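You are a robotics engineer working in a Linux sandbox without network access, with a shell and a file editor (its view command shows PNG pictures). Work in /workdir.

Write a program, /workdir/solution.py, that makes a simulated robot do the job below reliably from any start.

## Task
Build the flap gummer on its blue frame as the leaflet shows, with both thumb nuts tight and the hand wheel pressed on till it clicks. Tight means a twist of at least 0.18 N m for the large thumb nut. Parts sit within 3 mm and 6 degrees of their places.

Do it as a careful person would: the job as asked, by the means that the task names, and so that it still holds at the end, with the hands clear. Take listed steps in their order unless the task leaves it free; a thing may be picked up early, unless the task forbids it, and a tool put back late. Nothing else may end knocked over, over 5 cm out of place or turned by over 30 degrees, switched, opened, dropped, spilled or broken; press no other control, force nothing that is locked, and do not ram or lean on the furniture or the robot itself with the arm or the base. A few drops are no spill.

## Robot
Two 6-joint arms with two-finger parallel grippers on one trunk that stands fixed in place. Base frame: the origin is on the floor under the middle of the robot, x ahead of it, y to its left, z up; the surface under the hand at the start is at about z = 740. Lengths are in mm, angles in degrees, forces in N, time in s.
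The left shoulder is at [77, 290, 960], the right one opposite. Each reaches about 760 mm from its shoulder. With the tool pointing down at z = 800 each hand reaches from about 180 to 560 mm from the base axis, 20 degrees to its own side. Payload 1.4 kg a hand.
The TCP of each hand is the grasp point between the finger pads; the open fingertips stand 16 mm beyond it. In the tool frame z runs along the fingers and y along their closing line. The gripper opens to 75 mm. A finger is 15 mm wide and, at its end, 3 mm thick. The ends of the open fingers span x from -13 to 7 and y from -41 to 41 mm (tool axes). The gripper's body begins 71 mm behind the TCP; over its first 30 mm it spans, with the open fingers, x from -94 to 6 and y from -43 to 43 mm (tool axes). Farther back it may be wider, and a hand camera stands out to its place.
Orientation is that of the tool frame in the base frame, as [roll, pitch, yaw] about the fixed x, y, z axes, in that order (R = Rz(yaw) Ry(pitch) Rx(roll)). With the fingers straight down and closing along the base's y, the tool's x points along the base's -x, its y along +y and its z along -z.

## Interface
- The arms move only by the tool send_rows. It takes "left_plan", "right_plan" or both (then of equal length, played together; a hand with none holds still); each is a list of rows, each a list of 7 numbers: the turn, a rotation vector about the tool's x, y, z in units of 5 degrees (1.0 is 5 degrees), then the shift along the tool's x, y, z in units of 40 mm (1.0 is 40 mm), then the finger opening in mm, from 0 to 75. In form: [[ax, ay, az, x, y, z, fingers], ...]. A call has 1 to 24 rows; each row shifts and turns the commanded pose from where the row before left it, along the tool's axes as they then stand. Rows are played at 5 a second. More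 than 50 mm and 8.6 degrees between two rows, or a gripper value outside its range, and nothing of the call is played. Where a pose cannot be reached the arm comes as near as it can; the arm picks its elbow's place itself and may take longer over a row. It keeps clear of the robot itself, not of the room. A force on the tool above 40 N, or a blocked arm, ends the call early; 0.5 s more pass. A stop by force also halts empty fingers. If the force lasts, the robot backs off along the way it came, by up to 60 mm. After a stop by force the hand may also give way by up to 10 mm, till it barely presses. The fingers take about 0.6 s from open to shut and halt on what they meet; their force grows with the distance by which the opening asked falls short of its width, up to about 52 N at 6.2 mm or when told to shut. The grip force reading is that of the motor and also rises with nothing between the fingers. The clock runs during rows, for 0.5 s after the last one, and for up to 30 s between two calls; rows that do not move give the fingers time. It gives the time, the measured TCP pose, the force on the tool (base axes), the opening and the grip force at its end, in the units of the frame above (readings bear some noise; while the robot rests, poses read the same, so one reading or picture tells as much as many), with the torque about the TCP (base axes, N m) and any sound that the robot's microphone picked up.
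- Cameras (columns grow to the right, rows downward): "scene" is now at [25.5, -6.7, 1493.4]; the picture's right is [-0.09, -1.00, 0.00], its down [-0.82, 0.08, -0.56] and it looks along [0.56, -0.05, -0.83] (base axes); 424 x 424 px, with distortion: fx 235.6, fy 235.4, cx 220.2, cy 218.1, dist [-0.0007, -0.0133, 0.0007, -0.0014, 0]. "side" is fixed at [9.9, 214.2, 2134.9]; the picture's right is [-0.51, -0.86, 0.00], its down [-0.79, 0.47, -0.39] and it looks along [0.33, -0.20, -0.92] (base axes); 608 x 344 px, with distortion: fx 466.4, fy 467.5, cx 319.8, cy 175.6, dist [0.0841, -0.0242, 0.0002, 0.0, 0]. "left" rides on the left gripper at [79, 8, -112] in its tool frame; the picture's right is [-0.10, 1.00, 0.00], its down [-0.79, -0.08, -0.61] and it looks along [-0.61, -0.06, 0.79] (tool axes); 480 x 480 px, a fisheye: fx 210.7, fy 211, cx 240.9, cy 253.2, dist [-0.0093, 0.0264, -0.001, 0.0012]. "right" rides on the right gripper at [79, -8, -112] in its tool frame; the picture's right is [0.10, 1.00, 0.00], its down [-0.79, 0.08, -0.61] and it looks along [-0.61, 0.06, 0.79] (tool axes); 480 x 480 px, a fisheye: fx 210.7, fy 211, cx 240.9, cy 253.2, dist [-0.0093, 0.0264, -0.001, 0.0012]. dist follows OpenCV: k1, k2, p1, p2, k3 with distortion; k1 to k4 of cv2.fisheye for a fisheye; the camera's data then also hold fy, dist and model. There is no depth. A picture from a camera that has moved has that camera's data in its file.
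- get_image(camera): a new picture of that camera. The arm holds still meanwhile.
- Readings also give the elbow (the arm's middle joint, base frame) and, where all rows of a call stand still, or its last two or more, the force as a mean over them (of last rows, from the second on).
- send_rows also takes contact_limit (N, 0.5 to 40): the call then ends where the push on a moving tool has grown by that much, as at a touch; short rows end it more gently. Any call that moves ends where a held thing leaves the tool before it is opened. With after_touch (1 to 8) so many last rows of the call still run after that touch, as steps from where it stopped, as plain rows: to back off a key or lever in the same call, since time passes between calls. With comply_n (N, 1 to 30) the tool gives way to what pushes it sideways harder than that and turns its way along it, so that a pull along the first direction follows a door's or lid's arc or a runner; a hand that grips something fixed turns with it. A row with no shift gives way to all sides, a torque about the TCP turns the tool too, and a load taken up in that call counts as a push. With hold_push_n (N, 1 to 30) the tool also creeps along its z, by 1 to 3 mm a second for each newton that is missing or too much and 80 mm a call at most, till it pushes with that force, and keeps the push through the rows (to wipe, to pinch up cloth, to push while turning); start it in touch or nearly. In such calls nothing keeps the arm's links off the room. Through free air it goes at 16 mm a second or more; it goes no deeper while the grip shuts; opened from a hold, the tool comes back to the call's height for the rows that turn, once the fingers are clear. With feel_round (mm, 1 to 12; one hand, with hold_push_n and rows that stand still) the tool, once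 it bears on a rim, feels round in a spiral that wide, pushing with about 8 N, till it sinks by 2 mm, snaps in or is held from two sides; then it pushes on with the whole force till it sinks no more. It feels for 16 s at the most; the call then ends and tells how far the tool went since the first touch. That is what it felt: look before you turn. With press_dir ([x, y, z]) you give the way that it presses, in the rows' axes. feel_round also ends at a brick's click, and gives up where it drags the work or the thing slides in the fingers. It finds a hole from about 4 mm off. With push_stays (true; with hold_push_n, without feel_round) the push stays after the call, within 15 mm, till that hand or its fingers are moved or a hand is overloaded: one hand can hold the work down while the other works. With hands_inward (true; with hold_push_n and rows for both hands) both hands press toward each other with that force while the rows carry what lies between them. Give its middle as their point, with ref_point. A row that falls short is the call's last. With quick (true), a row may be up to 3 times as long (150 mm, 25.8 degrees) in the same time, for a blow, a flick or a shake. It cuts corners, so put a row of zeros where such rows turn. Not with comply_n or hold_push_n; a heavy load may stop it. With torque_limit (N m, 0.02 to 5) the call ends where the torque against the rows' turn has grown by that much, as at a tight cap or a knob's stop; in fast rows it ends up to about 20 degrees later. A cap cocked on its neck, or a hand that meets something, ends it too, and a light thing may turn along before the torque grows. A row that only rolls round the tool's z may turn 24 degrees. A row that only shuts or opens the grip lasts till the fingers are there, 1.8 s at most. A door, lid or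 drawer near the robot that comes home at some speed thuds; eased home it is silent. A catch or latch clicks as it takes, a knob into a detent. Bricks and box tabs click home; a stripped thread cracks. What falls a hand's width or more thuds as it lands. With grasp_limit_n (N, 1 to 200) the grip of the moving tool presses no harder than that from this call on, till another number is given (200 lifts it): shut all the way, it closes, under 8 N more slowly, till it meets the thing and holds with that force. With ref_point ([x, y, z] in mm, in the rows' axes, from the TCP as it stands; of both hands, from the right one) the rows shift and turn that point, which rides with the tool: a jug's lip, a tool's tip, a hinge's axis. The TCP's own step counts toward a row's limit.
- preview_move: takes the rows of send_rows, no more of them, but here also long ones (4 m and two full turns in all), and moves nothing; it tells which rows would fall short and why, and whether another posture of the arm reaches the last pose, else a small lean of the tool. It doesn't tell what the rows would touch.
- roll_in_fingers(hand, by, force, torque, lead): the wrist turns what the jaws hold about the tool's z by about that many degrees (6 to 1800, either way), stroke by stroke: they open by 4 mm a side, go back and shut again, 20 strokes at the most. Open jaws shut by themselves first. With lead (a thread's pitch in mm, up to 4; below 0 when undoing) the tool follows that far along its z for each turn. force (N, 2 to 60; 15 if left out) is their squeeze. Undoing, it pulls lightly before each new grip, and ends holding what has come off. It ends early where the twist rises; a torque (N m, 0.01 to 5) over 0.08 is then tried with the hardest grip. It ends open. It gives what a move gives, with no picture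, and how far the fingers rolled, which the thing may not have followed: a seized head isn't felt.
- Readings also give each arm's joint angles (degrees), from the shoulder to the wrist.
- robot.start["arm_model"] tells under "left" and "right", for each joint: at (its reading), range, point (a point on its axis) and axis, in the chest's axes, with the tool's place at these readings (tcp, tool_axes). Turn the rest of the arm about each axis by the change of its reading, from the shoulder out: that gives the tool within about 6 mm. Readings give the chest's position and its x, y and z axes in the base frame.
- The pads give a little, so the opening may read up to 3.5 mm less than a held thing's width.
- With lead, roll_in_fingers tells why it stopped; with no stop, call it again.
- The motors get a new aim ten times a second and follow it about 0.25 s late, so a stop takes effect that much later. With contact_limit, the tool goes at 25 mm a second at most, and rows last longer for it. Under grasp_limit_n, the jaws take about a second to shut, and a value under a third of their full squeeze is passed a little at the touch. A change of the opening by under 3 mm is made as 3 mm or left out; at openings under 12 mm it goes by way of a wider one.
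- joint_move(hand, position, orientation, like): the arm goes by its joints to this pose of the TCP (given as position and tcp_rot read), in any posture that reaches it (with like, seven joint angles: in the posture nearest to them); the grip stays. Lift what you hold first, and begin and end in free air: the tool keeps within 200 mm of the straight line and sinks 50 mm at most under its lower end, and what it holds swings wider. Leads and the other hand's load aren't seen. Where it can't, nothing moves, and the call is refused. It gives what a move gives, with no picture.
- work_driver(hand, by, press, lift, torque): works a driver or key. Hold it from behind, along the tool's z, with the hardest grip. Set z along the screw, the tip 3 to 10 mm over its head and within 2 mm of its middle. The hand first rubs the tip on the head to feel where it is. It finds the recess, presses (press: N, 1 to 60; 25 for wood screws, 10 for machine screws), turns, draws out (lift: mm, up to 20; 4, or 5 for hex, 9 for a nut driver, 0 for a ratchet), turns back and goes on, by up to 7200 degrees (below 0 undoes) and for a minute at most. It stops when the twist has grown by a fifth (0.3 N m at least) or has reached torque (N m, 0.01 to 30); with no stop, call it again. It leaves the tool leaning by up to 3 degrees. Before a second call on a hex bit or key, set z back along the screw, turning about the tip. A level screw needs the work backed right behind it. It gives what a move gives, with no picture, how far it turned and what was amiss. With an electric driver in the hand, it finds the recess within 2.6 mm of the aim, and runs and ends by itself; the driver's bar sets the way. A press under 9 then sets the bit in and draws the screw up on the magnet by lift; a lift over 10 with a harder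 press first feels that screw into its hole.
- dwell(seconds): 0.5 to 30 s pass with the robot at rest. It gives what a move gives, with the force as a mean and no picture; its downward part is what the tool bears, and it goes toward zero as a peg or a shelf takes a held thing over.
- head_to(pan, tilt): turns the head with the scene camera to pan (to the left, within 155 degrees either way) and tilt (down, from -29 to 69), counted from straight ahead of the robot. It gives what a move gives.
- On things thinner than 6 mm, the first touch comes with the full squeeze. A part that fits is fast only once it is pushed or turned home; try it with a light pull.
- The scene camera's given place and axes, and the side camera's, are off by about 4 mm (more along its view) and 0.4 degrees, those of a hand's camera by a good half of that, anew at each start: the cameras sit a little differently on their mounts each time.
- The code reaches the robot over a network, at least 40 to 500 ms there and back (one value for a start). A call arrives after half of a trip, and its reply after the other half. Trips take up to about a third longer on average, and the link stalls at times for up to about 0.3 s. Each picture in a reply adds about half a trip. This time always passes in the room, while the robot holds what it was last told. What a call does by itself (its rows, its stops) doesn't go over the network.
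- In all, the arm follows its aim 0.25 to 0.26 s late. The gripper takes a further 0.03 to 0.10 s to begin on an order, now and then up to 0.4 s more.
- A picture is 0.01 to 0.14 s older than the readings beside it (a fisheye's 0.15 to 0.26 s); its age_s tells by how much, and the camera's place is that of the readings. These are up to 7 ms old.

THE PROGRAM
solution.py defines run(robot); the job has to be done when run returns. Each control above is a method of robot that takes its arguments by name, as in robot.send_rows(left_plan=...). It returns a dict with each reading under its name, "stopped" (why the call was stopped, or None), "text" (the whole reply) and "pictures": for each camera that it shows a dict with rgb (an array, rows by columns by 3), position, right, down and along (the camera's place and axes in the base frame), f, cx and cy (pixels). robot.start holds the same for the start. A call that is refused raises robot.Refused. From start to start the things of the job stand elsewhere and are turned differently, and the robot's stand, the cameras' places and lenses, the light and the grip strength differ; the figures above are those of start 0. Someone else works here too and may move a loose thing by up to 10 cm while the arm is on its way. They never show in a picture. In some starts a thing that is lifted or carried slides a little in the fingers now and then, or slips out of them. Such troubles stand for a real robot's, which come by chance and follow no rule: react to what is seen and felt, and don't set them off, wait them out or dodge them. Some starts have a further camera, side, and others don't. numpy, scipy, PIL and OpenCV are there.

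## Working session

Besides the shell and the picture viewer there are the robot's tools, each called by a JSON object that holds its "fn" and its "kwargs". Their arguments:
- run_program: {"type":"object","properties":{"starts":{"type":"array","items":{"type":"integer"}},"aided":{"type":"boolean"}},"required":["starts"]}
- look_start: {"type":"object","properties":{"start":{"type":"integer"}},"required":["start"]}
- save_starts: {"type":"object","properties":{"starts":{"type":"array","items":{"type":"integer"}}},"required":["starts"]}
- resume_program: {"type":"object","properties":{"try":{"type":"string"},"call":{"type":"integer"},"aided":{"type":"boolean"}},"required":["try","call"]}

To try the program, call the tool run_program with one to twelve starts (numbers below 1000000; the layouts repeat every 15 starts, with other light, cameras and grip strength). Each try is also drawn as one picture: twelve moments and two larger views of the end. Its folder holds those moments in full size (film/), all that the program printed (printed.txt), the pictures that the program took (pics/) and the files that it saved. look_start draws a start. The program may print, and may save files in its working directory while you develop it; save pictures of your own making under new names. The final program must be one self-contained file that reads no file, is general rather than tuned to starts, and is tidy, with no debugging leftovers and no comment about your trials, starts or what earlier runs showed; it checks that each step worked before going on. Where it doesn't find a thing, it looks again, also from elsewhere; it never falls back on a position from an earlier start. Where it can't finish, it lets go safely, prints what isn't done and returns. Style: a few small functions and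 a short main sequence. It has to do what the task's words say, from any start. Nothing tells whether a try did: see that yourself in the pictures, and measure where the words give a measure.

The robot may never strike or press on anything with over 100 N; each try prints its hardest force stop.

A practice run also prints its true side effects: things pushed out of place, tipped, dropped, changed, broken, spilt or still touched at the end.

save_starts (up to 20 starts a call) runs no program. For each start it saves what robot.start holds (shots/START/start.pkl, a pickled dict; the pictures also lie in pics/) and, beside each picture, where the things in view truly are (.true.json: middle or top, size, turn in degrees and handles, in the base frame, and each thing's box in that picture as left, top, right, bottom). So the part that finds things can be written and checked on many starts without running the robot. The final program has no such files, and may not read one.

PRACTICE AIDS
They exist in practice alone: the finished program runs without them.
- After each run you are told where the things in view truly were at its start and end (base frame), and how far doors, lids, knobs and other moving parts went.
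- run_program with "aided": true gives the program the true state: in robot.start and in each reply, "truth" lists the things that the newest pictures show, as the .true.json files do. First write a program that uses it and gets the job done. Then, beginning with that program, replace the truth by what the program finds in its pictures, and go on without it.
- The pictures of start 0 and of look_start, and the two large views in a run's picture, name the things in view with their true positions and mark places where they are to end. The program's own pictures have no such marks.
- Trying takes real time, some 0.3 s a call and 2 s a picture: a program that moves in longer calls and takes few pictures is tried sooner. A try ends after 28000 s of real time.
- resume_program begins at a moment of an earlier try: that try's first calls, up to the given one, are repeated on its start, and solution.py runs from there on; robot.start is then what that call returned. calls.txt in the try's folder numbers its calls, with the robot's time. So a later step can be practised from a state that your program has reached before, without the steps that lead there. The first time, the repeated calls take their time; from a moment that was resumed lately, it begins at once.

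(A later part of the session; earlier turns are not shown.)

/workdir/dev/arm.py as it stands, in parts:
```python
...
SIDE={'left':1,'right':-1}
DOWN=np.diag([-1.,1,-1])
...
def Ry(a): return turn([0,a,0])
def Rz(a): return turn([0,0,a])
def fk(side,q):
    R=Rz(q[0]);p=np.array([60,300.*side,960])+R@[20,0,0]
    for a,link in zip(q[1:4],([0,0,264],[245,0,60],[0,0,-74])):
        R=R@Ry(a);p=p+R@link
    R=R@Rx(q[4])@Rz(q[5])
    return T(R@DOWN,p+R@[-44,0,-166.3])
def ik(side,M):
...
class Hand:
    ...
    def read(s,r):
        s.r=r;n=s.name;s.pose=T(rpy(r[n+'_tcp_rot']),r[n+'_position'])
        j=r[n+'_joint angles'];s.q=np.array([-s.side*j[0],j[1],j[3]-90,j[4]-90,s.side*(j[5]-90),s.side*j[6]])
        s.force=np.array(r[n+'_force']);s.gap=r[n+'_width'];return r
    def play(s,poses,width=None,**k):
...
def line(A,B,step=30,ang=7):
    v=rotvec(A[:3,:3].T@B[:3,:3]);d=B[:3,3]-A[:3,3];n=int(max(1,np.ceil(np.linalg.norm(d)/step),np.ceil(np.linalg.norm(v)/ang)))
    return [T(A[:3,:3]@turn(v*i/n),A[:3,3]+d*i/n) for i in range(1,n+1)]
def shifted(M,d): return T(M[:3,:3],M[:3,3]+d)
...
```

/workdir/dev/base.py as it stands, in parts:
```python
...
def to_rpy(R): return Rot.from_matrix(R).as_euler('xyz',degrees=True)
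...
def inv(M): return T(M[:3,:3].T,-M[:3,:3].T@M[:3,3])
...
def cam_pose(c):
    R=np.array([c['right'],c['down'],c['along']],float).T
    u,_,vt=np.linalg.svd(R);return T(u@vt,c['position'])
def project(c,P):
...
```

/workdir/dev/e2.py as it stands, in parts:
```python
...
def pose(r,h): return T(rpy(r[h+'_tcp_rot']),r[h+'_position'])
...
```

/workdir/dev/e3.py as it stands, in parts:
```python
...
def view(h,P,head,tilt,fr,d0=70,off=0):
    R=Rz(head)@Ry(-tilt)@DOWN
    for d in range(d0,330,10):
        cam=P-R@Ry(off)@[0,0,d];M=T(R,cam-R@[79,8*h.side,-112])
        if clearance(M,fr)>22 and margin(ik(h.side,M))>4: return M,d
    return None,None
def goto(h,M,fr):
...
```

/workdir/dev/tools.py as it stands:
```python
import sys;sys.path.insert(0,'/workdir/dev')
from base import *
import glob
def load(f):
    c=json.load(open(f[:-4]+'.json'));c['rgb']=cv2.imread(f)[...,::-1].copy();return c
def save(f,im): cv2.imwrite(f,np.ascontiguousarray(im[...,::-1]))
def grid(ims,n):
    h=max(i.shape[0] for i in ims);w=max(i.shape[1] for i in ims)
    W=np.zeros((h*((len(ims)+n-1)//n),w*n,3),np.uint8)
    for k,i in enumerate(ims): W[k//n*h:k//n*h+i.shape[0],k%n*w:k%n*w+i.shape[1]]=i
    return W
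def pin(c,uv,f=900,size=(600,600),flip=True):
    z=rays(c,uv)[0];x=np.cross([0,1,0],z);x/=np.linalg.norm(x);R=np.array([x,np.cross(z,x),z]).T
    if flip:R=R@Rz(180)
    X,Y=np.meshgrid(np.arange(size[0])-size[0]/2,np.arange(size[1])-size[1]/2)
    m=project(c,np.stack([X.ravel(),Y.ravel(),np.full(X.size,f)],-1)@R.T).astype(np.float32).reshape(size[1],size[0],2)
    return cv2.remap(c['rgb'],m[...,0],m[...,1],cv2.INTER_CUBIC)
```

```bash
cd /workdir; for d in $(ls -d runs/* | tail -2); do stat -c '%y %n' $d/solution.py $d/printed.txt $d/film.png; cut -c1-330 $d/printed.txt | head -60; done
```

```text
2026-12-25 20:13:04.897511858 +0000 runs/005_start8/solution.py
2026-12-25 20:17:00.898587641 +0000 runs/005_start8/printed.txt
1970-01-01 00:00:00.000000000 +0000 runs/005_start8/film.png
<class 'list'> [{'name': 'gummer frame', 'centre': [459.0, -14.0, 809.0], 'size': [210.0, 141.0, 139.0], 'yaw': -86.0, 'tilt': 0, 'foot_top_z': [740.0, 879.0]}, {'name': 'bearing block', 'centre': [588.0, 20.0, 756.0], 'size': [21.0, 27.0, 32.0], 'yaw': -122.0, 'tilt': 0, 'foot_top_z': [740.0, 772.0]}, {'name': 'b
0 block -80 40 130 9.1 [-0.6 -0.9 -0.8  1.8  1.6  1.3] 1.4
1 block -30 45 120 12.1 [ -0.4   2.6  -3.7   8.7  -3.9 -10.2] 1.5
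2 block 0 10 160 15.3 [-2.6  0.3  0.6 -0.6  0.4 -6.3] 1.5
3 block 30 45 120 18.5 [  1.1  -0.3  -5.3   9.7  -7.9 -15.2] 1.9
4 block 80 40 130 21.9 [  0.1  -0.7   1.5  -6.   -0.  -13.5] 1.6
5 cap -80 40 140 32.1 [-1.7  0.9 -0.6  9.3 -0.8 -8.8] 1.8
6 cap -30 45 130 37.1 [-0.8 -2.1 -0.4 11.  -6.2 -7.8] 1.7
7 cap 0 10 170 42.0 [-3.8 -0.5  2.6  1.  -2.3 -5.5] 1.2
8 cap 30 45 130 46.6 [ -0.6 -17.9   1.3   6.3  -8.3  -4.9] 1.3
9 cap 80 40 140 52.0 [ -1.9 -17.2   3.   -1.2  -3.4  -9.2] 1.6
10 fence -80 40 140 61.5 [ -3.8 -13.4   1.1   6.4  -2.7  -6. ] 1.6
11 fence -30 45 130 64.7 [ -3.7 -13.1   1.4   6.5  -6.3  -4.3] 2.1
12 fence 0 10 170 69.6 [ -5.  -15.1   3.8   0.   -2.9  -4.1] 1.6
13 fence 30 45 130 74.4 [ -3.8 -16.4   3.5   2.7  -5.1  -3.4] 1.5
14 fence 80 40 140 77.6 [ -4.3 -16.5   6.3  -3.6  -2.   -6.9] 2.0
15 table -80 40 120 85.8 [-3.2 -8.2 -3.   7.2 -7.3 -6.2] 1.7
16 table -30 45 120 90.6 [-2.9 -9.5 -1.7  3.8 -9.8 -0.2] 2.1
17 table 0 10 160 95.4 [-4.1 -9.6 -0.8  1.4 -7.7 -3.9] 1.5
18 table 30 45 120 100.3 [ -2.6 -10.7  -1.1   4.2  -9.4  -0.5] 1.5
19 table 80 40 120 105.1 [ -3.2 -11.2   0.9  -2.4  -7.5  -6.2] 2.1
20 buffer -80 40 140 113.7 [-1.7 -1.5 -7.2  9.9 -9.8 -9.2] 1.4
21 buffer -30 45 130 118.5 [ -1.1  -3.7  -4.8   3.4 -12.8   0.1] 1.6
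22 buffer 0 10 170 123.3 [ -3.   -4.2  -4.    2.5 -10.   -4.6] 1.3
23 buffer 30 45 130 128.3 [ -0.1  -6.6  -3.5   4.8 -13.   -0.5] 1.6
24 buffer 80 40 140 133.6 [-0.7 -7.4 -1.1 -3.1 -9.8 -8.7] 1.4
25 nut -80 40 140 142.7 [-1.3 -5.2 -4.5  9.8 -8.7 -9.6] 1.3
26 nut -30 45 130 145.9 [ -1.2  -5.5  -3.7   6.9 -12.3  -2.9] 1.3
27 nut 0 10 170 150.8 [-2.3 -8.  -2.   2.1 -9.3 -5.3] 1.7
28 nut 30 45 130 155.6 [  0.3 -10.1  -1.6   4.5 -12.   -1.9] 1.2
29 nut 80 40 140 159.0 [ -0.7 -11.5   2.3  -4.4  -8.3 -10.2] 1.9
30 wheel -80 40 230 165.4 [-3.2  1.8 -9.  10.6 -6.7 -9. ] 1.4
31 wheel -30 45 120 170.0 [ -3.4  -4.4  -4.3   2.9 -10.9   1.7] 1.8
32 wheel 0 10 210 173.3 [ -3.   -3.4  -5.1   2.8 -10.4  -4.9] 1.4
33 wheel 30 45 170 176.5 [ -1.1  -3.8  -4.    4.9 -12.3  -1.6] 1.5
34 wheel 80 40 140 179.7 [-2.9 -6.7 -0.7 -2.4 -9.5 -7. ] 1.8
35 nut2 -30 45 250 185.9 [-3.5 -1.1 -6.1  4.1 -9.   2. ] 1.5
no view nut2 0 10
36 nut2 30 45 170 190.3 [ -4.2  -4.9  -5.2   5.8 -10.2   1.2] 1.9
37 frame -80 40 200 195.8 [ -6.2   1.7 -18.3   6.   -1.6   7.3] 1.8
38 frame -30 45 200 199.1 [-6.4 -0.5 -8.8  4.1  0.   5.9] 1.7
no view frame 0 10
39 frame 30 45 200 202.5 [ -5.8   1.6 -12.6   9.1   0.4   4.5] 2.4
40 frame 80 40 200 205.5 [ -4.3   2.7 -20.5   8.4  -3.9  -3.7] 1.6
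41 frame 50 20 200 208.3 [ -5.2   6.1 -23.2  13.   -2.7   0.4] 1.8
no view frame -80 40
42 frame -30 45 270 212.3 [ -6.6   2.9 -10.7   5.3  -3.1   4.5] 1.5
no view frame 0 10
43 frame 30 45 270 216.8 [ -4.   -1.5 -11.2   5.6  -5.3  -0.3] 2.8
no view frame 80 40
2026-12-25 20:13:05.131501345 +0000 runs/005_start9/solution.py
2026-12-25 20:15:30.650583835 +0000 runs/005_start9/printed.txt
1970-01-01 00:00:00.000000000 +0000 runs/005_start9/film.png
<class 'list'> [{'name': 'gummer frame', 'centre': [423.0, 399.0, 809.0], 'size': [210.0, 141.0, 139.0], 'yaw': -45.0, 'tilt': 0, 'foot_top_z': [740.0, 879.0]}, {'name': 'bearing block', 'centre': [255.0, 387.0, 756.0], 'size': [21.0, 27.0, 32.0], 'yaw': -144.0, 'tilt': 0, 'foot_top_z': [740.0, 772.0]}, {'name': '
0 frame -80 40 200 8.9 [-0.4 -1.1  1.   1.1  1.3  1.3] 2.0
1 frame -30 45 200 11.3 [ 0.7  1.1 -0.9  1.5 -1.4 -1.3] 1.3
2 frame 0 10 200 13.6 [ 0.4 -1.5  1.5 -1.5 -1.  -1. ] 1.1
3 frame 30 45 200 15.9 [ 0.6  1.2 -0.9  1.6 -1.4 -1.3] 1.3
4 frame 80 40 200 18.2 [ 0.6 -1.1  1.1 -1.2 -1.1 -1.3] 1.5
5 frame -80 40 200 25.7 [-0.6 -1.6  1.2 -1.1  1.1  1. ] 1.2
6 frame -30 45 200 27.9 [ 0.5  1.5 -0.8  1.7 -1.3 -1.3] 1.1
7 frame 0 10 200 30.2 [ 0.3 -2.   2.1 -2.  -1.2 -1.3] 1.3
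8 frame 30 45 200 32.6 [ 0.6  1.6 -1.1  1.9 -1.4 -1.1] 1.1
9 frame 80 40 200 34.9 [ 0.5 -1.4  1.1 -1.3 -1.1 -1.7] 1.1
10 frame -80 40 260 42.2 [-0.3 -1.2  0.2 -1.   1.2  0.9] 1.7
11 frame -30 45 270 44.5 [ 0.1  1.  -0.7  1.3 -0.8 -1.3] 1.1
12 frame 0 10 240 46.8 [ 0.2 -1.5  2.  -1.9 -1.4 -1.4] 1.5
13 frame 30 45 270 49.0 [ 0.4  1.1 -0.7  1.4 -1.5 -1.2] 1.7
14 frame 80 40 260 51.4 [-0.  -1.6  2.  -2.  -0.8 -1.5] 1.2
15 trough -80 40 130 58.6 [-0.2 -0.5  0.5  0.   0.9  0.9] 1.2
16 trough -30 45 130 60.9 [ 0.5  1.5 -0.7  1.  -1.3 -1.3] 1.4
17 trough 0 10 170 63.4 [ 0.4 -1.1  1.1 -1.7 -1.1 -1.2] 1.6
18 trough 30 45 130 65.7 [ 2.2  3.7 -8.3 13.2 -7.1 -8.5] 1.2
19 trough 80 40 130 66.6 [  0.2  -7.3  11.  -30.4 -19.7 -60.3] 1.2
20 wiper -80 40 130 72.9 [ -9.7   6.2 -37.7  34.1  -3.4 -31.2] 1.3
21 wiper -30 45 130 75.4 [ -7.    6.  -33.3  22.5 -20.7 -22.3] 1.2
22 wiper 0 10 170 77.7 [-12.4  -3.4 -30.   13.7  -8.6 -20.3] 1.8
23 wiper 30 45 130 80.0 [ -2.   -1.2 -23.5   2.1 -25.7 -21.8] 1.2
24 wiper 80 40 130 82.3 [ -5.6  -8.9 -18.9 -11.2 -11.7 -32.3] 1.3
25 roller -30 45 100 89.4 [-11.6 -14.1 -18.1  23.3 -11.6 -21.4] 1.1
26 roller 0 10 150 93.5 [-17.3  -8.4 -26.6  15.5   1.4 -18.3] 1.4
27 roller 30 45 100 97.6 [-12.9 -16.8 -12.2   5.2 -12.5 -18.8] 1.4
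28 roller -80 40 110 104.1 [-13.4  -8.  -27.8  32.3   2.8 -26.6] 1.6
29 roller -30 45 100 107.6 [-14.5 -21.4  -3.3  20.   -4.9 -24.7] 1.1
30 roller 0 10 150 111.7 [-19.4 -24.9   9.9   0.2   8.  -18.6] 1.4
31 roller 30 45 100 115.8 [-15.  -23.8   6.3  -3.8  -7.3 -23. ] 1.1
32 roller 80 40 110 119.9 [-16.3 -26.9  12.7 -19.5   4.5 -28.6] 1.4
```

```bash
cd /workdir; cat > /tmp/t.py <<'E'
from tools import *
L=pickle.load(open('/workdir/runs/005_start9/log.pkl','rb'))
save('/workdir/v/a.png',grid([pin(L[i]['pic'],(240,130),f=480,size=(640,520)) for i in (1,2,4,5,7,8)],3))
L=pickle.load(open('/workdir/runs/005_start8/log.pkl','rb'))
P={'block':(265,-275,756),'cap':(261,-431,745),'fence':(307,-518,748),'table':(428,-355,757),'buffer':(315,-235,745),'nut':(330,-306,748),'wheel':(412,-209,752)}
ims=[]
for e in L[:35]:
    t=e['tag'].split()[0];c=e['pic'];X=inv(cam_pose(c));p=X[:3,:3]@P[t]+X[:3,3];uv=project(c,p)[0]
    ims.append(pin(c,uv,f=np.linalg.norm(p)*(1.5 if t=='table' else 2.8),size=(290,220)))
save('/workdir/v/b.png',grid(ims,5))
E
./py /tmp/t.py
```

```text
(no output)
```

View /workdir/v/a.png

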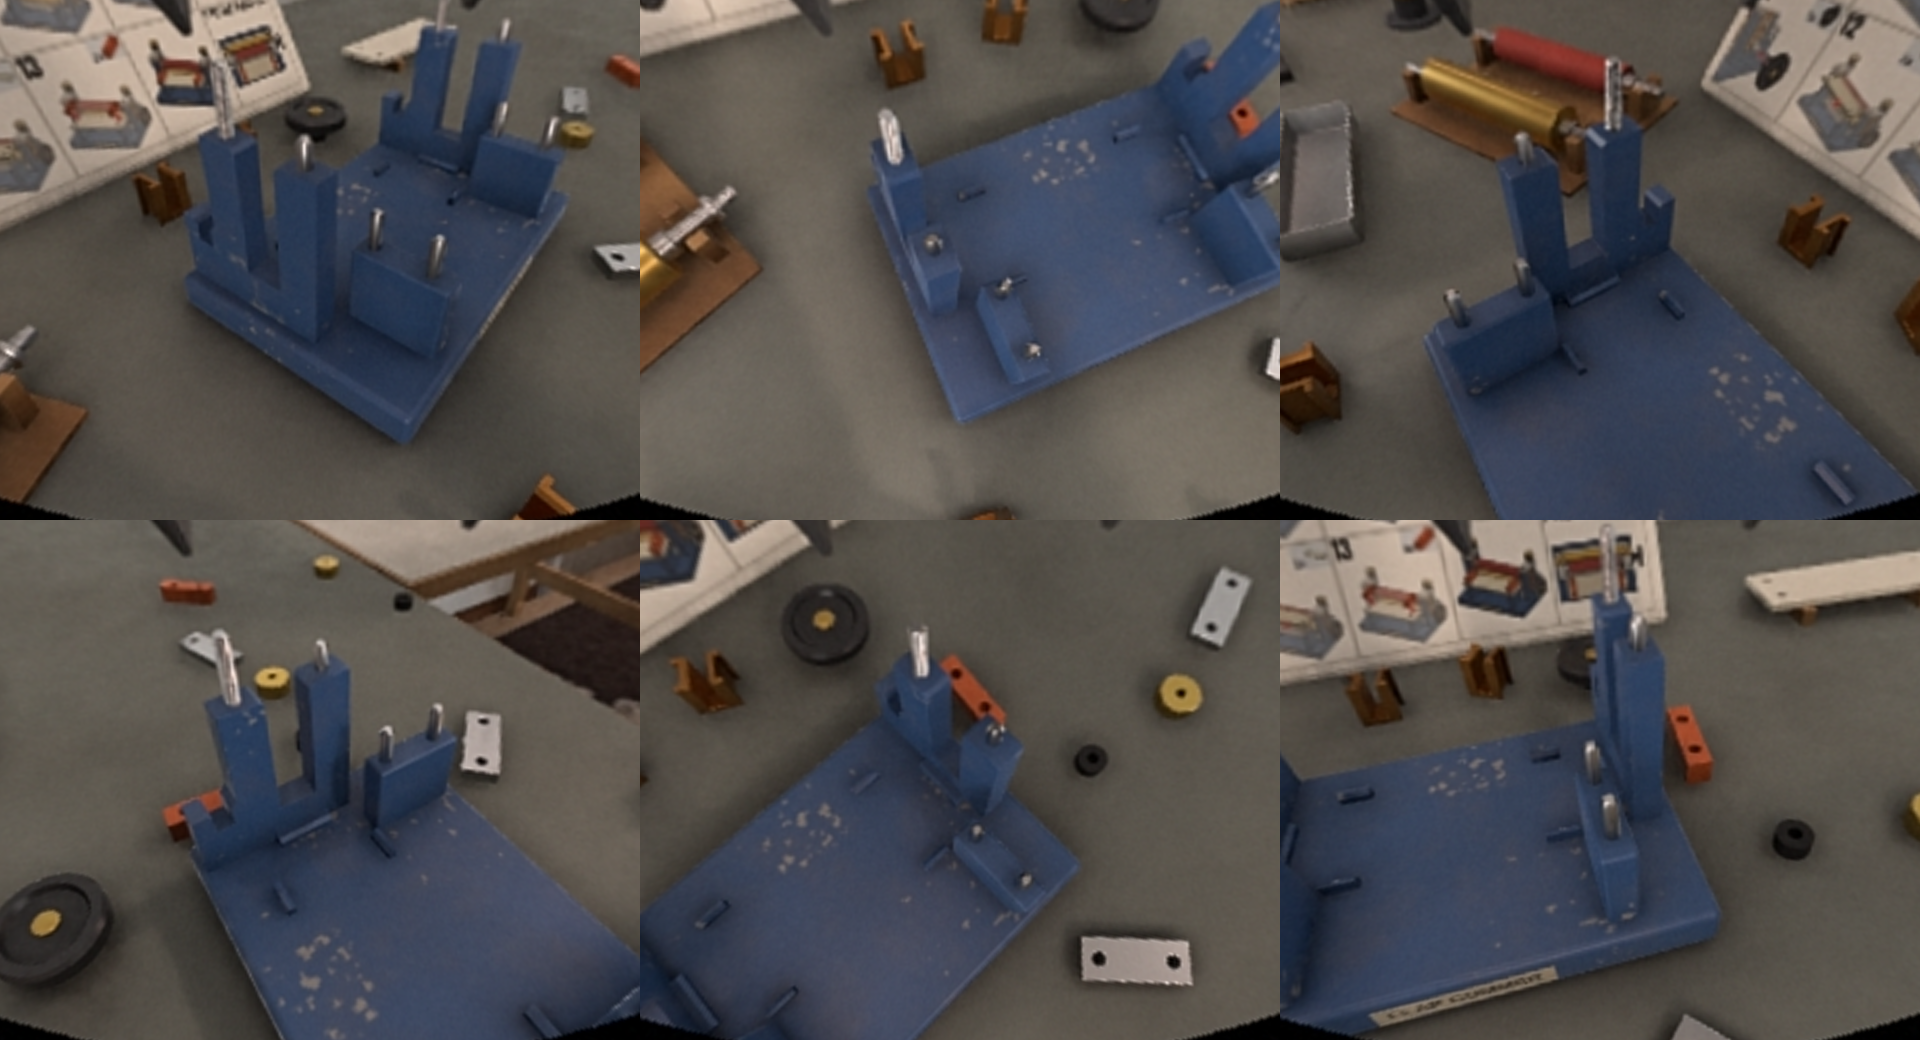

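View /workdir/v/b.png

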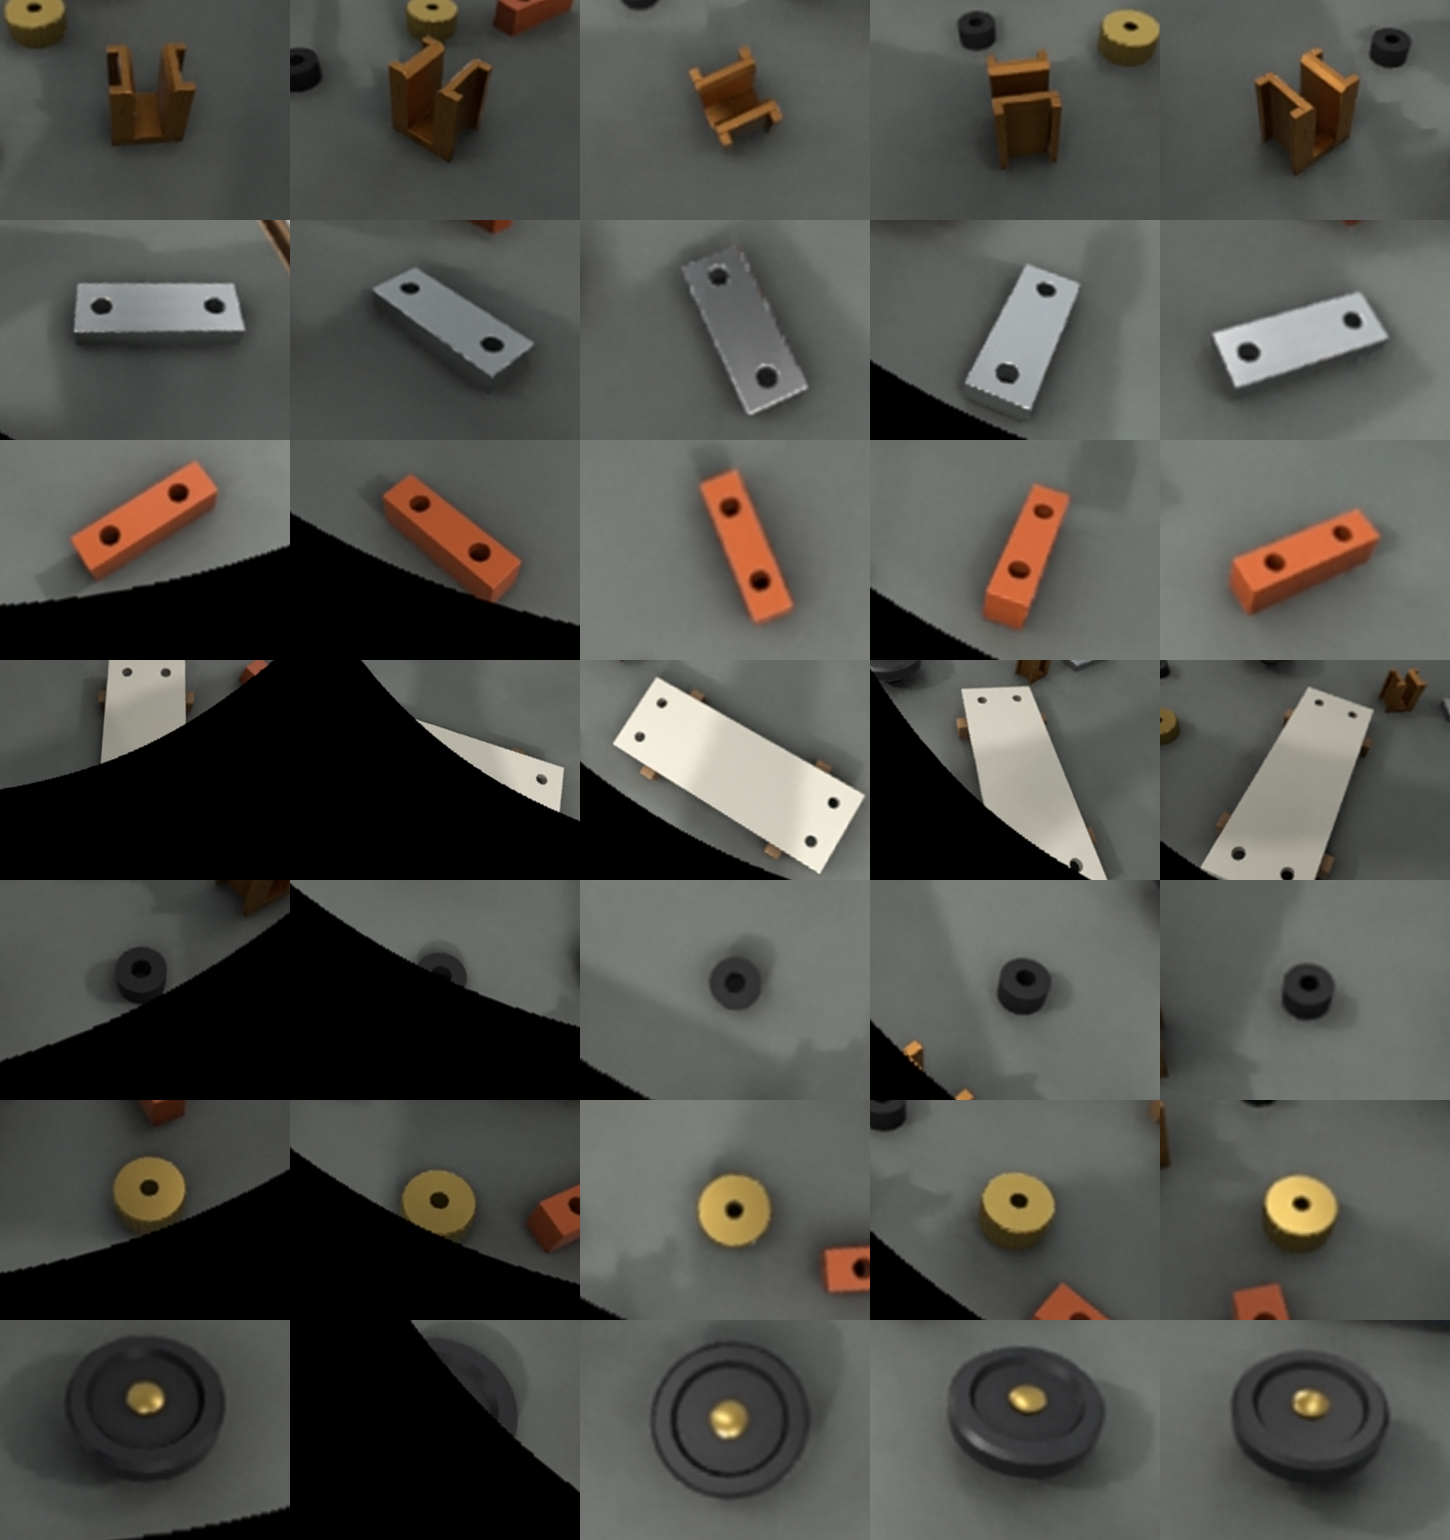

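```bash
cd /workdir; cat > /tmp/t.py <<'E'
from tools import *
L=pickle.load(open('/workdir/runs/005_start9/log.pkl','rb'))
P={'trough':(153,540,751),'wiper':(37,510,751),'roller':(270,665,766)}
ims=[]
for i in (15,16,17,20,21,22,23,24,25,27,28,29):
    e=L[i];t=e['tag'].split()[0];c=e['pic'];X=inv(cam_pose(c));p=X[:3,:3]@P[t]+X[:3,3];uv=project(c,p)[0]
    ims.append(pin(c,uv,f=np.linalg.norm(p)*1.9,size=(470,380)))
save('/workdir/v/a.png',grid(ims,4))
E
./py /tmp/t.py
```

```text
(no output)
```

View /workdir/v/a.png

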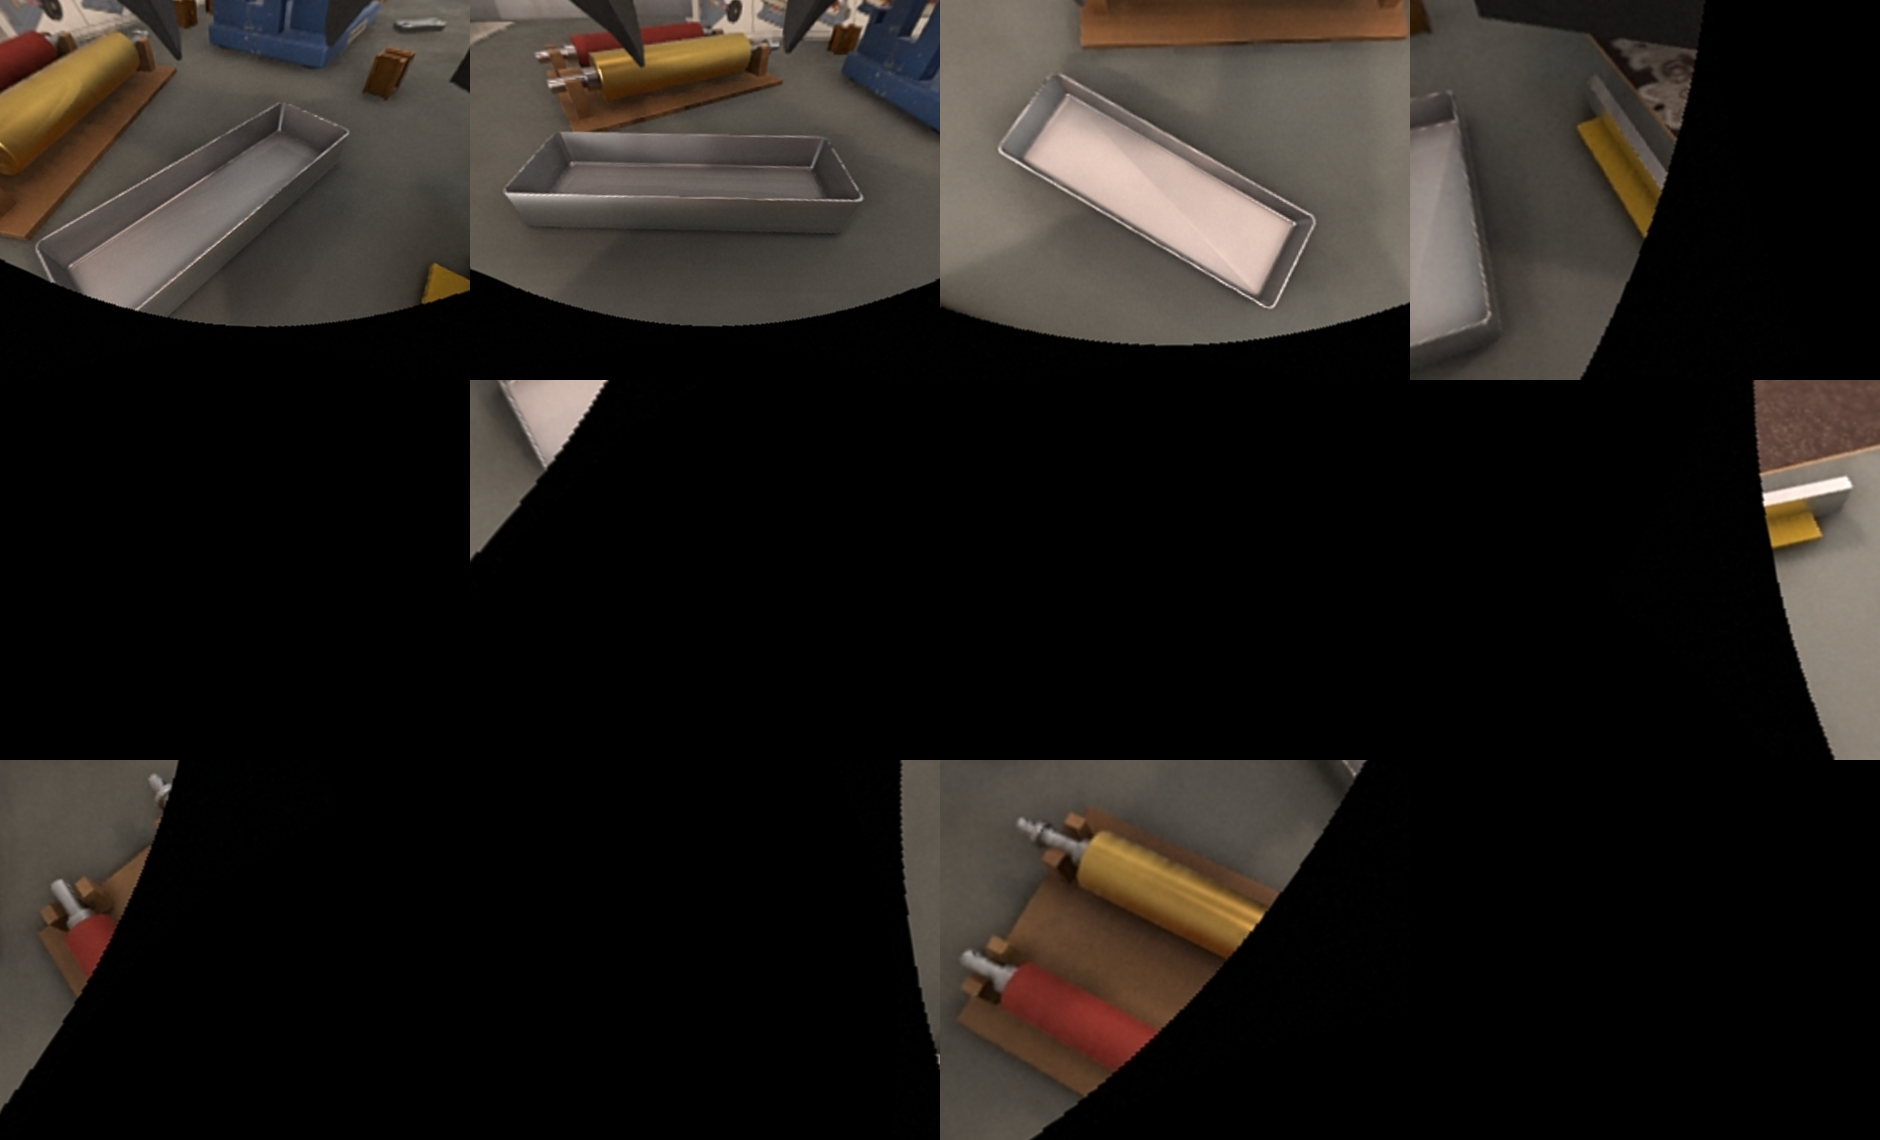

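```bash
cd /workdir; cat > dev/e4.py <<'E'
import sys;sys.path.insert(0,'/workdir/dev')
from e3 import *
import e3
def odd(r): return [l for l in r['text'].split('\n') if not l.startswith(('left_','right_','chest','head','time','left joints','right joints'))]
def run(robot):
    np.set_printoptions(precision=1,suppress=True,linewidth=200)
    H={n:Hand(robot,n) for n in SIDE};th=robot.start['truth'];log=[]
    fr=[t for t in th if t['name']=='gummer frame'][0]
    def park(h): goto(h,fk(h.side,[35*h.side,-10,15,-15,0,0]),fr)
    for h in H.values():park(h)
    def st(h,tag): print(tag,h.r['time'],h.pose[:3,3],h.q-ik(h.side,h.cmd),h.force,odd(h.r),h.r['stopped'])
    def sync(h,M):
        t=time.time();h.read(robot.joint_move(hand=h.name,position=M[:3,3].tolist(),orientation=to_rpy(M[:3,:3]).tolist()));h.cmd=M;st(h,f'sync {time.time()-t:.1f}')
        h.play([M]);st(h,'after')
    def shoot(h,tag):
        r=robot.get_image(camera=h.name);log.append(dict(tag=tag,hand=h.name,pic=r['pictures'][h.name],pose=h.pose,q=h.q,truth=r['truth'],other={n:(g.pose,g.gap) for n,g in H.items()}))
        if odd(h.r): st(h,tag)
    def tour(h,tag,P,views,**k):
        P=np.array(P,float);rad=np.degrees(np.arctan2(P[1]-300*h.side,P[0]-60))
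        for head,tilt in views:
            M,d=view(h,P,rad+head,tilt,fr,**k)
            if M is None: print('no view',tag,head,tilt);continue
            goto(h,M,fr)
            if np.abs(h.q-ik(h.side,h.cmd)).max()>3.5: st(h,'lost');sync(h,shifted(h.pose,[0,0,10]))
            shoot(h,f'{tag} {head} {tilt} {d}')
    V=[(-80,40),(-30,45),(0,10),(30,45),(80,40)]
    if abs(fr['centre'][0]-459)<2:
        h=H['right']
        tour(h,'block',(265,-275,756),V[:3])
        M=T(DOWN,[380,-560,800]);goto(h,M,fr);st(h,'above');sync(h,M)
        h.play(line(M,shifted(M,[0,0,-90]),10),0,contact_limit=4);print(h.r['text']);st(h,'touch')
        for i in range(2): h.read(robot.dwell(seconds=1));st(h,'dwell')
        h.cmd=h.pose;h.play(line(h.cmd,shifted(h.cmd,[0,0,30]),10));st(h,'up30')
        sync(h,M)
        for z in range(770,700,-10):
            h.play(line(h.cmd,T(DOWN,[380,-560,z]),10));st(h,f'z {z}')
        h.play(line(h.cmd,M));st(h,'up')
        h.play(line(M,shifted(M,[0,0,-35]),10));st(h,'near')
        h.play([h.cmd]*15,hold_push_n=10);st(h,'push')
        h.play([h.cmd]*3);st(h,'still')
        h.play(line(h.cmd,shifted(h.cmd,[0,0,40]),10));st(h,'up40')
        sync(h,M)
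    else:
        h=H['left'];g=H['right']
        tour(h,'wiper',(381,363,751),V,d0=100,off=-15)
        tour(h,'wiper',(374,283,751),[(-60,40),(60,40)],d0=100,off=-15)
        tour(h,'roller',(548,205,766),V+[(50,25)],d0=100,off=-15);tour(h,'roller',(580,400,766),V+[(-50,25)],d0=100,off=-15)
        tour(h,'trough',(459,334,751),V[2:],d0=100,off=-15)
        park(h);park(g)
        goto(h,T(Rz(-60)@Ry(-75)@DOWN,[400,60,1040]),fr)
        for yaw,w in ((-30,75),(30,75),(90,75),(140,75),(140,20),(90,20),(30,20),(-30,20)):
            g.width=w;goto(g,T(Rz(yaw)@DOWN,[400-25*np.cos(np.radians(yaw)),-70-25*np.sin(np.radians(yaw)),910]),dict(fr,centre=[900,0,0]));st(g,'pose');shoot(h,'gripper');shoot(g,'own')
    pickle.dump(log,open('log.pkl','wb'))
E
cp dev/e4.py solution.py
```

```text
(no output)
```

{"fn": "run_program", "kwargs": {"starts": [8,12], "aided": true}}

```text
start 8: the program ran to its end; ended at 59 s after 33 calls; force stops 0; side effects: none; picture: runs/006_start8/film.png
truly, at the start (base frame, mm): gummer frame middle [459.0, -14.0, 809.0], turned -86.0 degrees; bearing block middle [588.0, 20.0, 756.0], turned -122.0 degrees; bearing block middle [285.0, -4.0, 756.0], turned -121.0 degrees; bearing block middle [524.0, -268.0, 756.0], turned -84.0 degrees; bearing block middle [265.0, -275.0, 756.0], turned 117.0 degrees; brass gumming roller middle [459.0, 277.0, 766.0], turned -173.0 degrees; red pressure roller middle [537.0, 296.0, 766.0], turned -173.0 degrees; paste trough middle [358.0, 313.0, 751.0], turned -84.0 degrees; wiper bar middle [249.0, 309.0, 751.0], turned -114.0 degrees; feed table middle [428.0, -355.0, 757.0], turned -117.0 degrees; guide fence middle [307.0, -518.0, 748.0], turned 76.0 degrees; cap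 plate middle [598.0, -280.0, 744.0], turned 85.0 degrees; rubber buffer middle [301.0, -89.0, 745.0], turned -180.0 degrees; guide fence middle [317.0, -364.0, 748.0], turned -168.0 degrees; cap plate middle [261.0, -431.0, 744.0], turned -99.0 degrees; rubber buffer middle [315.0, -235.0, 745.0], turned 100.0 degrees
truly, at the end (base frame, mm): gummer frame middle [459.0, -14.0, 809.0], turned -86.0 degrees; bearing block middle [588.0, 20.0, 756.0], turned -122.0 degrees; bearing block middle [285.0, -4.0, 756.0], turned -121.0 degrees; bearing block middle [524.0, -268.0, 756.0], turned -84.0 degrees; bearing block middle [265.0, -275.0, 756.0], turned 117.0 degrees; brass gumming roller middle [459.0, 277.0, 766.0], turned -173.0 degrees; red pressure roller middle [537.0, 296.0, 766.0], turned -173.0 degrees; paste trough middle [358.0, 313.0, 751.0], turned -84.0 degrees; wiper bar middle [249.0, 309.0, 751.0], turned -114.0 degrees; feed table middle [428.0, -355.0, 757.0], turned -117.0 degrees; guide fence middle [307.0, -518.0, 748.0], turned 76.0 degrees; cap plate middle [598.0, -280.0, 744.0], turned 85.0 degrees; rubber buffer middle [301.0, -89.0, 745.0], turned -180.0 degrees; guide fence middle [317.0, -364.0, 748.0], turned -168.0 degrees; cap plate middle [261.0, -431.0, 744.0], turned -99.0 degrees; rubber buffer middle [315.0, -235.0, 745.0], turned 100.0 degrees
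1.9]
right joints allow a turn about the tool's z of: [160.0, -80.0]
chest position: [-0.0, -0.0, 960.0]
chest axes: [[1.0, 0.0, 0.0], [0.0, 1.0, -0.0001], [0.0, 0.0001, 1.0]]
head pan, tilt: [-4.1, 62.5]
stopped in row 7 (right hand): the force on the tool changed by as much as was asked; the commanded pose now lies on the row's line, as far along as the tool got
touch 29.4 [ 381.9 -566.1  757.5] [-0.2 -5.9 -1.1  5.9 -1.  -0.4] [-1.3  0.8  2.7] ["stopped in row 7 (right hand): the force on the tool changed by as much as was asked; the commanded pose now lies on the row's line, as far along as the tool got"] stopped in row 7 (right hand): the force on the tool changed by as much as was asked; the commanded pose now lies on the row's line, as far along as the tool got
dwell 31.4 [ 381.9 -566.1  757.6] [-0.2 -5.9 -1.1  6.  -1.1 -0.4] [-0.4  0.3  1.2] [] None
dwell 33.3 [ 381.9 -566.1  757.6] [-0.2 -5.9 -1.1  6.  -1.1 -0.4] [0.  0.1 1.6] [] None
up30 34.9 [ 375.3 -560.8  766.6] [ 0.1  2.3  1.2 -1.6  0.  -0. ] [-0.7  0.2 -2.6] [] None
sync 1.4 36.0 [ 372.8 -558.7  781.3] [-0.1  2.1  1.2 -1.6 -0.9 -0.4] [ 0.6  1.4 -2.7] [] None
after 37.2 [ 372.  -557.9  782.3] [-0.1  2.   1.1 -1.2 -0.9 -0.4] [-0.3 -0.1 -2.6] [] None
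z 770 38.7 [ 379.  -562.8  779.4] [-0.1 -0.9 -0.7  1.4 -0.9 -0.4] [ 1.7 -0.5  1.5] [] None
z 760 39.9 [ 381.4 -564.7  775.2] [-0.1 -1.8 -0.6  1.3 -0.9 -0.3] [0.1 0.2 2.7] [] None
z 750 41.0 [ 381.1 -564.8  764.4] [-0.2 -1.6 -0.7  1.4 -0.9 -0.3] [ 0.  -0.6  1.3] [] None
z 740 42.2 [ 382.3 -565.5  756.9] [-0.1 -1.9 -0.7  1.6 -0.9 -0.3] [ 0.2 -1.2  5.3] [] None
z 730 43.4 [ 382.1 -565.8  756.5] [-0.2 -3.2 -0.8  2.9 -0.9 -0.3] [-2.5  0.2  8.2] [] None
z 720 44.5 [ 381.9 -565.7  755.7] [-0.2 -4.4 -0.8  4.1 -0.9 -0.3] [-2.5  2.5 12.8] [] None
z 710 45.7 [ 382.3 -565.3  755. ] [-0.1 -5.6 -1.   5.7 -0.9 -0.3] [-5.4  4.7 19.1] [] None
up 47.2 [ 374.6 -559.5  781.7] [-0.1  2.   1.1 -1.9 -0.9 -0.4] [-0.4  0.4 -1.4] [] None
near 49.0 [ 382.6 -565.1  780.6] [-0.1 -1.7 -1.   1.4 -0.9 -0.3] [ 0.5 -0.3  1.4] [] None
push 52.9 [ 382.3 -565.9  756.1] [-0.2  1.2 -0.1 -2.1 -0.9 -0.3] [-2.4  2.4 11.6] [] None
still 54.4 [ 382.3 -565.9  756.1] [-0.2  1.2 -0.1 -2.1 -0.9 -0.3] [-3.3  1.3 12.3] [] None
up40 56.2 [ 381.5 -565.   758.3] [-0.2  5.1  2.3 -8.1 -0.9 -0.3] [ 1.4 -0.4  1. ] [] None
sync 1.0 57.4 [ 374.  -558.9  781.8] [-0.1  1.9  1.2 -1.9 -0.9 -0.4] [-0.4  1.1 -1.5] [] None
after 58.5 [ 373.6 -558.6  784.7] [-0.1  1.7  1.  -1.2 -0.9 -0.4] [-0.3  0.1 -2.2] [] None

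start 12: the program ran to its end; ended at 113 s after 71 calls; force stops 0; side effects: none; picture: runs/006_start12/film.png
truly, at the start (base frame, mm): gummer frame middle [592.0, -6.0, 809.0], turned 109.0 degrees; bearing block middle [382.0, 181.0, 756.0], turned -80.0 degrees; bearing block middle [492.0, 153.0, 756.0], turned 55.0 degrees; bearing block middle [421.0, 137.0, 756.0], turned -178.0 degrees; bearing block middle [434.0, -51.0, 756.0], turned 92.0 degrees; brass gumming roller middle [564.0, 305.0, 766.0], turned 171.0 degrees; red pressure roller middle [644.0, 301.0, 766.0], turned 171.0 degrees; paste trough middle [459.0, 334.0, 751.0], turned -90.0 degrees; wiper bar middle [381.0, 363.0, 751.0], turned -95.0 degrees; feed table middle [601.0, -289.0, 757.0], turned -82.0 degrees; guide fence middle [520.0, -195.0, 748.0], turned -166.0 degrees; cap plate middle [423.0, -316.0, 744.0], turned -22.0 degrees; rubber buffer middle [355.0, -79.0, 745.0], turned -163.0 degrees; guide fence middle [791.0, -199.0, 748.0], turned -110.0 degrees; cap plate middle [452.0, -418.0, 744.0], turned -137.0 degrees; rubber buffer middle [469.0, -165.0, 745.0], turned -105.0 degrees
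truly, at the end (base frame, mm): gummer frame middle [592.0, -6.0, 809.0], turned 109.0 degrees; bearing block middle [382.0, 181.0, 756.0], turned -80.0 degrees; bearing block middle [492.0, 153.0, 756.0], turned 55.0 degrees; bearing block middle [421.0, 137.0, 756.0], turned -178.0 degrees; bearing block middle [434.0, -51.0, 756.0], turned 92.0 degrees; brass gumming roller middle [564.0, 305.0, 766.0], turned 171.0 degrees; red pressure roller middle [644.0, 301.0, 766.0], turned 171.0 degrees; paste trough middle [459.0, 334.0, 751.0], turned -90.0 degrees; wiper bar middle [381.0, 363.0, 751.0], turned -95.0 degrees; feed table middle [601.0, -289.0, 757.0], turned -82.0 degrees; guide fence middle [520.0, -195.0, 748.0], turned -166.0 degrees; cap plate middle [423.0, -316.0, 744.0], turned -22.0 degrees; rubber buffer middle [355.0, -79.0, 745.0], turned -163.0 degrees; guide fence middle [791.0, -199.0, 748.0], turned -110.0 degrees; cap plate middle [452.0, -418.0, 744.0], turned -137.0 degrees; rubber buffer middle [469.0, -165.0, 745.0], turned -105.0 degrees
no view roller 80 40
no view roller 0 10
no view roller 80 40
pose 93.1 [370.2 -58.9 912.8] [ 0.2 -0.8  0.9  0.8  0.7  0.7] [-4.2 -3.3 -1.1] [] None
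pose 96.0 [377.5 -83.8 913.4] [-0.5 -1.2  1.  -0.5  0.7 -1.2] [-4.8 -3.9  0.2] [] None
pose 98.9 [403.4 -94.4 911.5] [-0.6  0.6 -1.5  0.6  0.7 -1.2] [2.1 1.  0.6] [] None
pose 101.8 [418.8 -89.  901.3] [-0.6  2.1 -1.4  1.4  0.7 -1. ] [ 3.7  1.8 -0.2] [] None
pose 103.7 [418.7 -88.5 901.3] [-0.5  2.1 -1.3  1.4  0.7 -0.7] [5.2 2.8 1.4] [] None
pose 106.5 [399.6 -95.1 913.5] [-0.1 -1.3  1.1 -0.6  0.6  1.4] [-4.4 -4.1 -1.2] [] None
pose 109.4 [376.7 -80.6 912.8] [ 0.3 -1.3  1.3 -1.1  0.7  1.5] [-3.8 -2.9  0.1] [] None
pose 112.3 [375.9 -54.  905.6] [ 0.5  1.1 -0.6  0.2  0.7  1.3] [3.8 3.2 0.8] [] None
```

```bash
cd /workdir; d=$(ls -d runs/*_start8 | tail -1); head -c 2500 $d/printed.txt
```

```text
lost 12.1 [ 306.7 -296.5  811.8] [ -0.4   2.6  -3.7   8.7  -3.9 -10.2] [ 3.5 -0.3 -0.4] ["right hand out of reach, approached as far as the arm can: row 7 (row 7: the arm would meet the robot's body; short by 7.0 mm and 8.0 degrees)"] None
sync 1.6 13.3 [ 305.  -297.5  816.6] [-0.1  0.9  1.1 -2.2 -0.1  0.2] [ 1.4 -0.3 -3.8] [] None
after 14.4 [ 303.1 -298.1  816.1] [-0.1  0.8  1.1 -1.6 -0.1  0.2] [ 0.8 -0.4 -4.1] [] None
above 23.3 [ 380.  -562.8  804.3] [ 0.  -1.2  1.  -1.  -0.9 -0.5] [-4.6  3.6  0.7] [] None
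sync 1.5 24.4 [ 379.9 -563.3  804.8] [-0.1 -1.2  0.9 -1.  -0.9 -0.4] [-4.1  2.3  0.5] [] None
after 25.6 [ 380.  -563.3  804.8] [-0.1 -1.2  0.9 -1.  -0.9 -0.4] [-5.6  1.9  1. ] [] None
STOPPED stopped in row 7 (right hand): the force on the tool changed by as much as was asked; the commanded pose now lies on the row's line, as far along as the tool got
time: 29.4
left_position: [239.3, 428.0, 1014.2]
left_tcp_rot: [178.9, 9.2, -144.5]
left_force: [-0.8, 0.0, -0.2]
left_wrist_torque: [0.03, 0.01, -0.01]
left_width: 75.0
left_grip_force: 0.2
left_joint angles: [-34.8, -9.5, 0.0, 104.6, 75.8, 91.2, 0.7]
left_elbow: [41.1, 286.9, 1219.9]
right_position: [381.9, -566.1, 757.5]
right_tcp_rot: [-178.5, 0.2, 179.4]
right_force: [-1.3, 0.8, 2.7]
right_wrist_torque: [-0.02, -0.01, 0.0]
right_width: 0.0
right_grip_force: 40.0
right_joint angles: [-35.7, 52.2, 0.0, 80.9, 45.8, 91.0, -35.1]
right_elbow: [245.9, -433.1, 1121.9]
right joints allow a turn about the tool's z of: [160.0, -80.0]
chest position: [-0.0, -0.0, 960.0]
chest axes: [[1.0, 0.0, 0.0], [0.0, 1.0, -0.0001], [0.0, 0.0001, 1.0]]
head pan, tilt: [-4.1, 62.5]
stopped in row 7 (right hand): the force on the tool changed by as much as was asked; the commanded pose now lies on the row's line, as far along as the tool got
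touch 29.4 [ 381.9 -566.1  757.5] [-0.2 -5.9 -1.1  5.9 -1.  -0.4] [-1.3  0.8  2.7] ["stopped in row 7 (right hand): the force on the tool changed by as much as was asked; the commanded pose now lies on the row's line, as far along as the tool got"] stopped in row 7 (right hand): the force on the tool changed by as much as was asked; the commanded pose now lies on the row's line, as far along as the tool got
dwell 31.4 [ 381.9 -566.1  757.6] [-0.2 -5.9 -1.1  6.  -1.1 -0.4] [-0.4  0.3  1.2] [] None
dwell 33.3 [ 381.9 -566.1  757.6] [-0.2 -5.9 -1.1  6.  -1.1 -0.4] [0.  0.1 1.6] [] None
up30 34.9 [ 375.3 -560.8  766.6] [ 0.1  2.3  1.2 -1.6  0.  -0. ] [-0.7  0.2 -2.6] [] None
sync 1.4 36.0 
```

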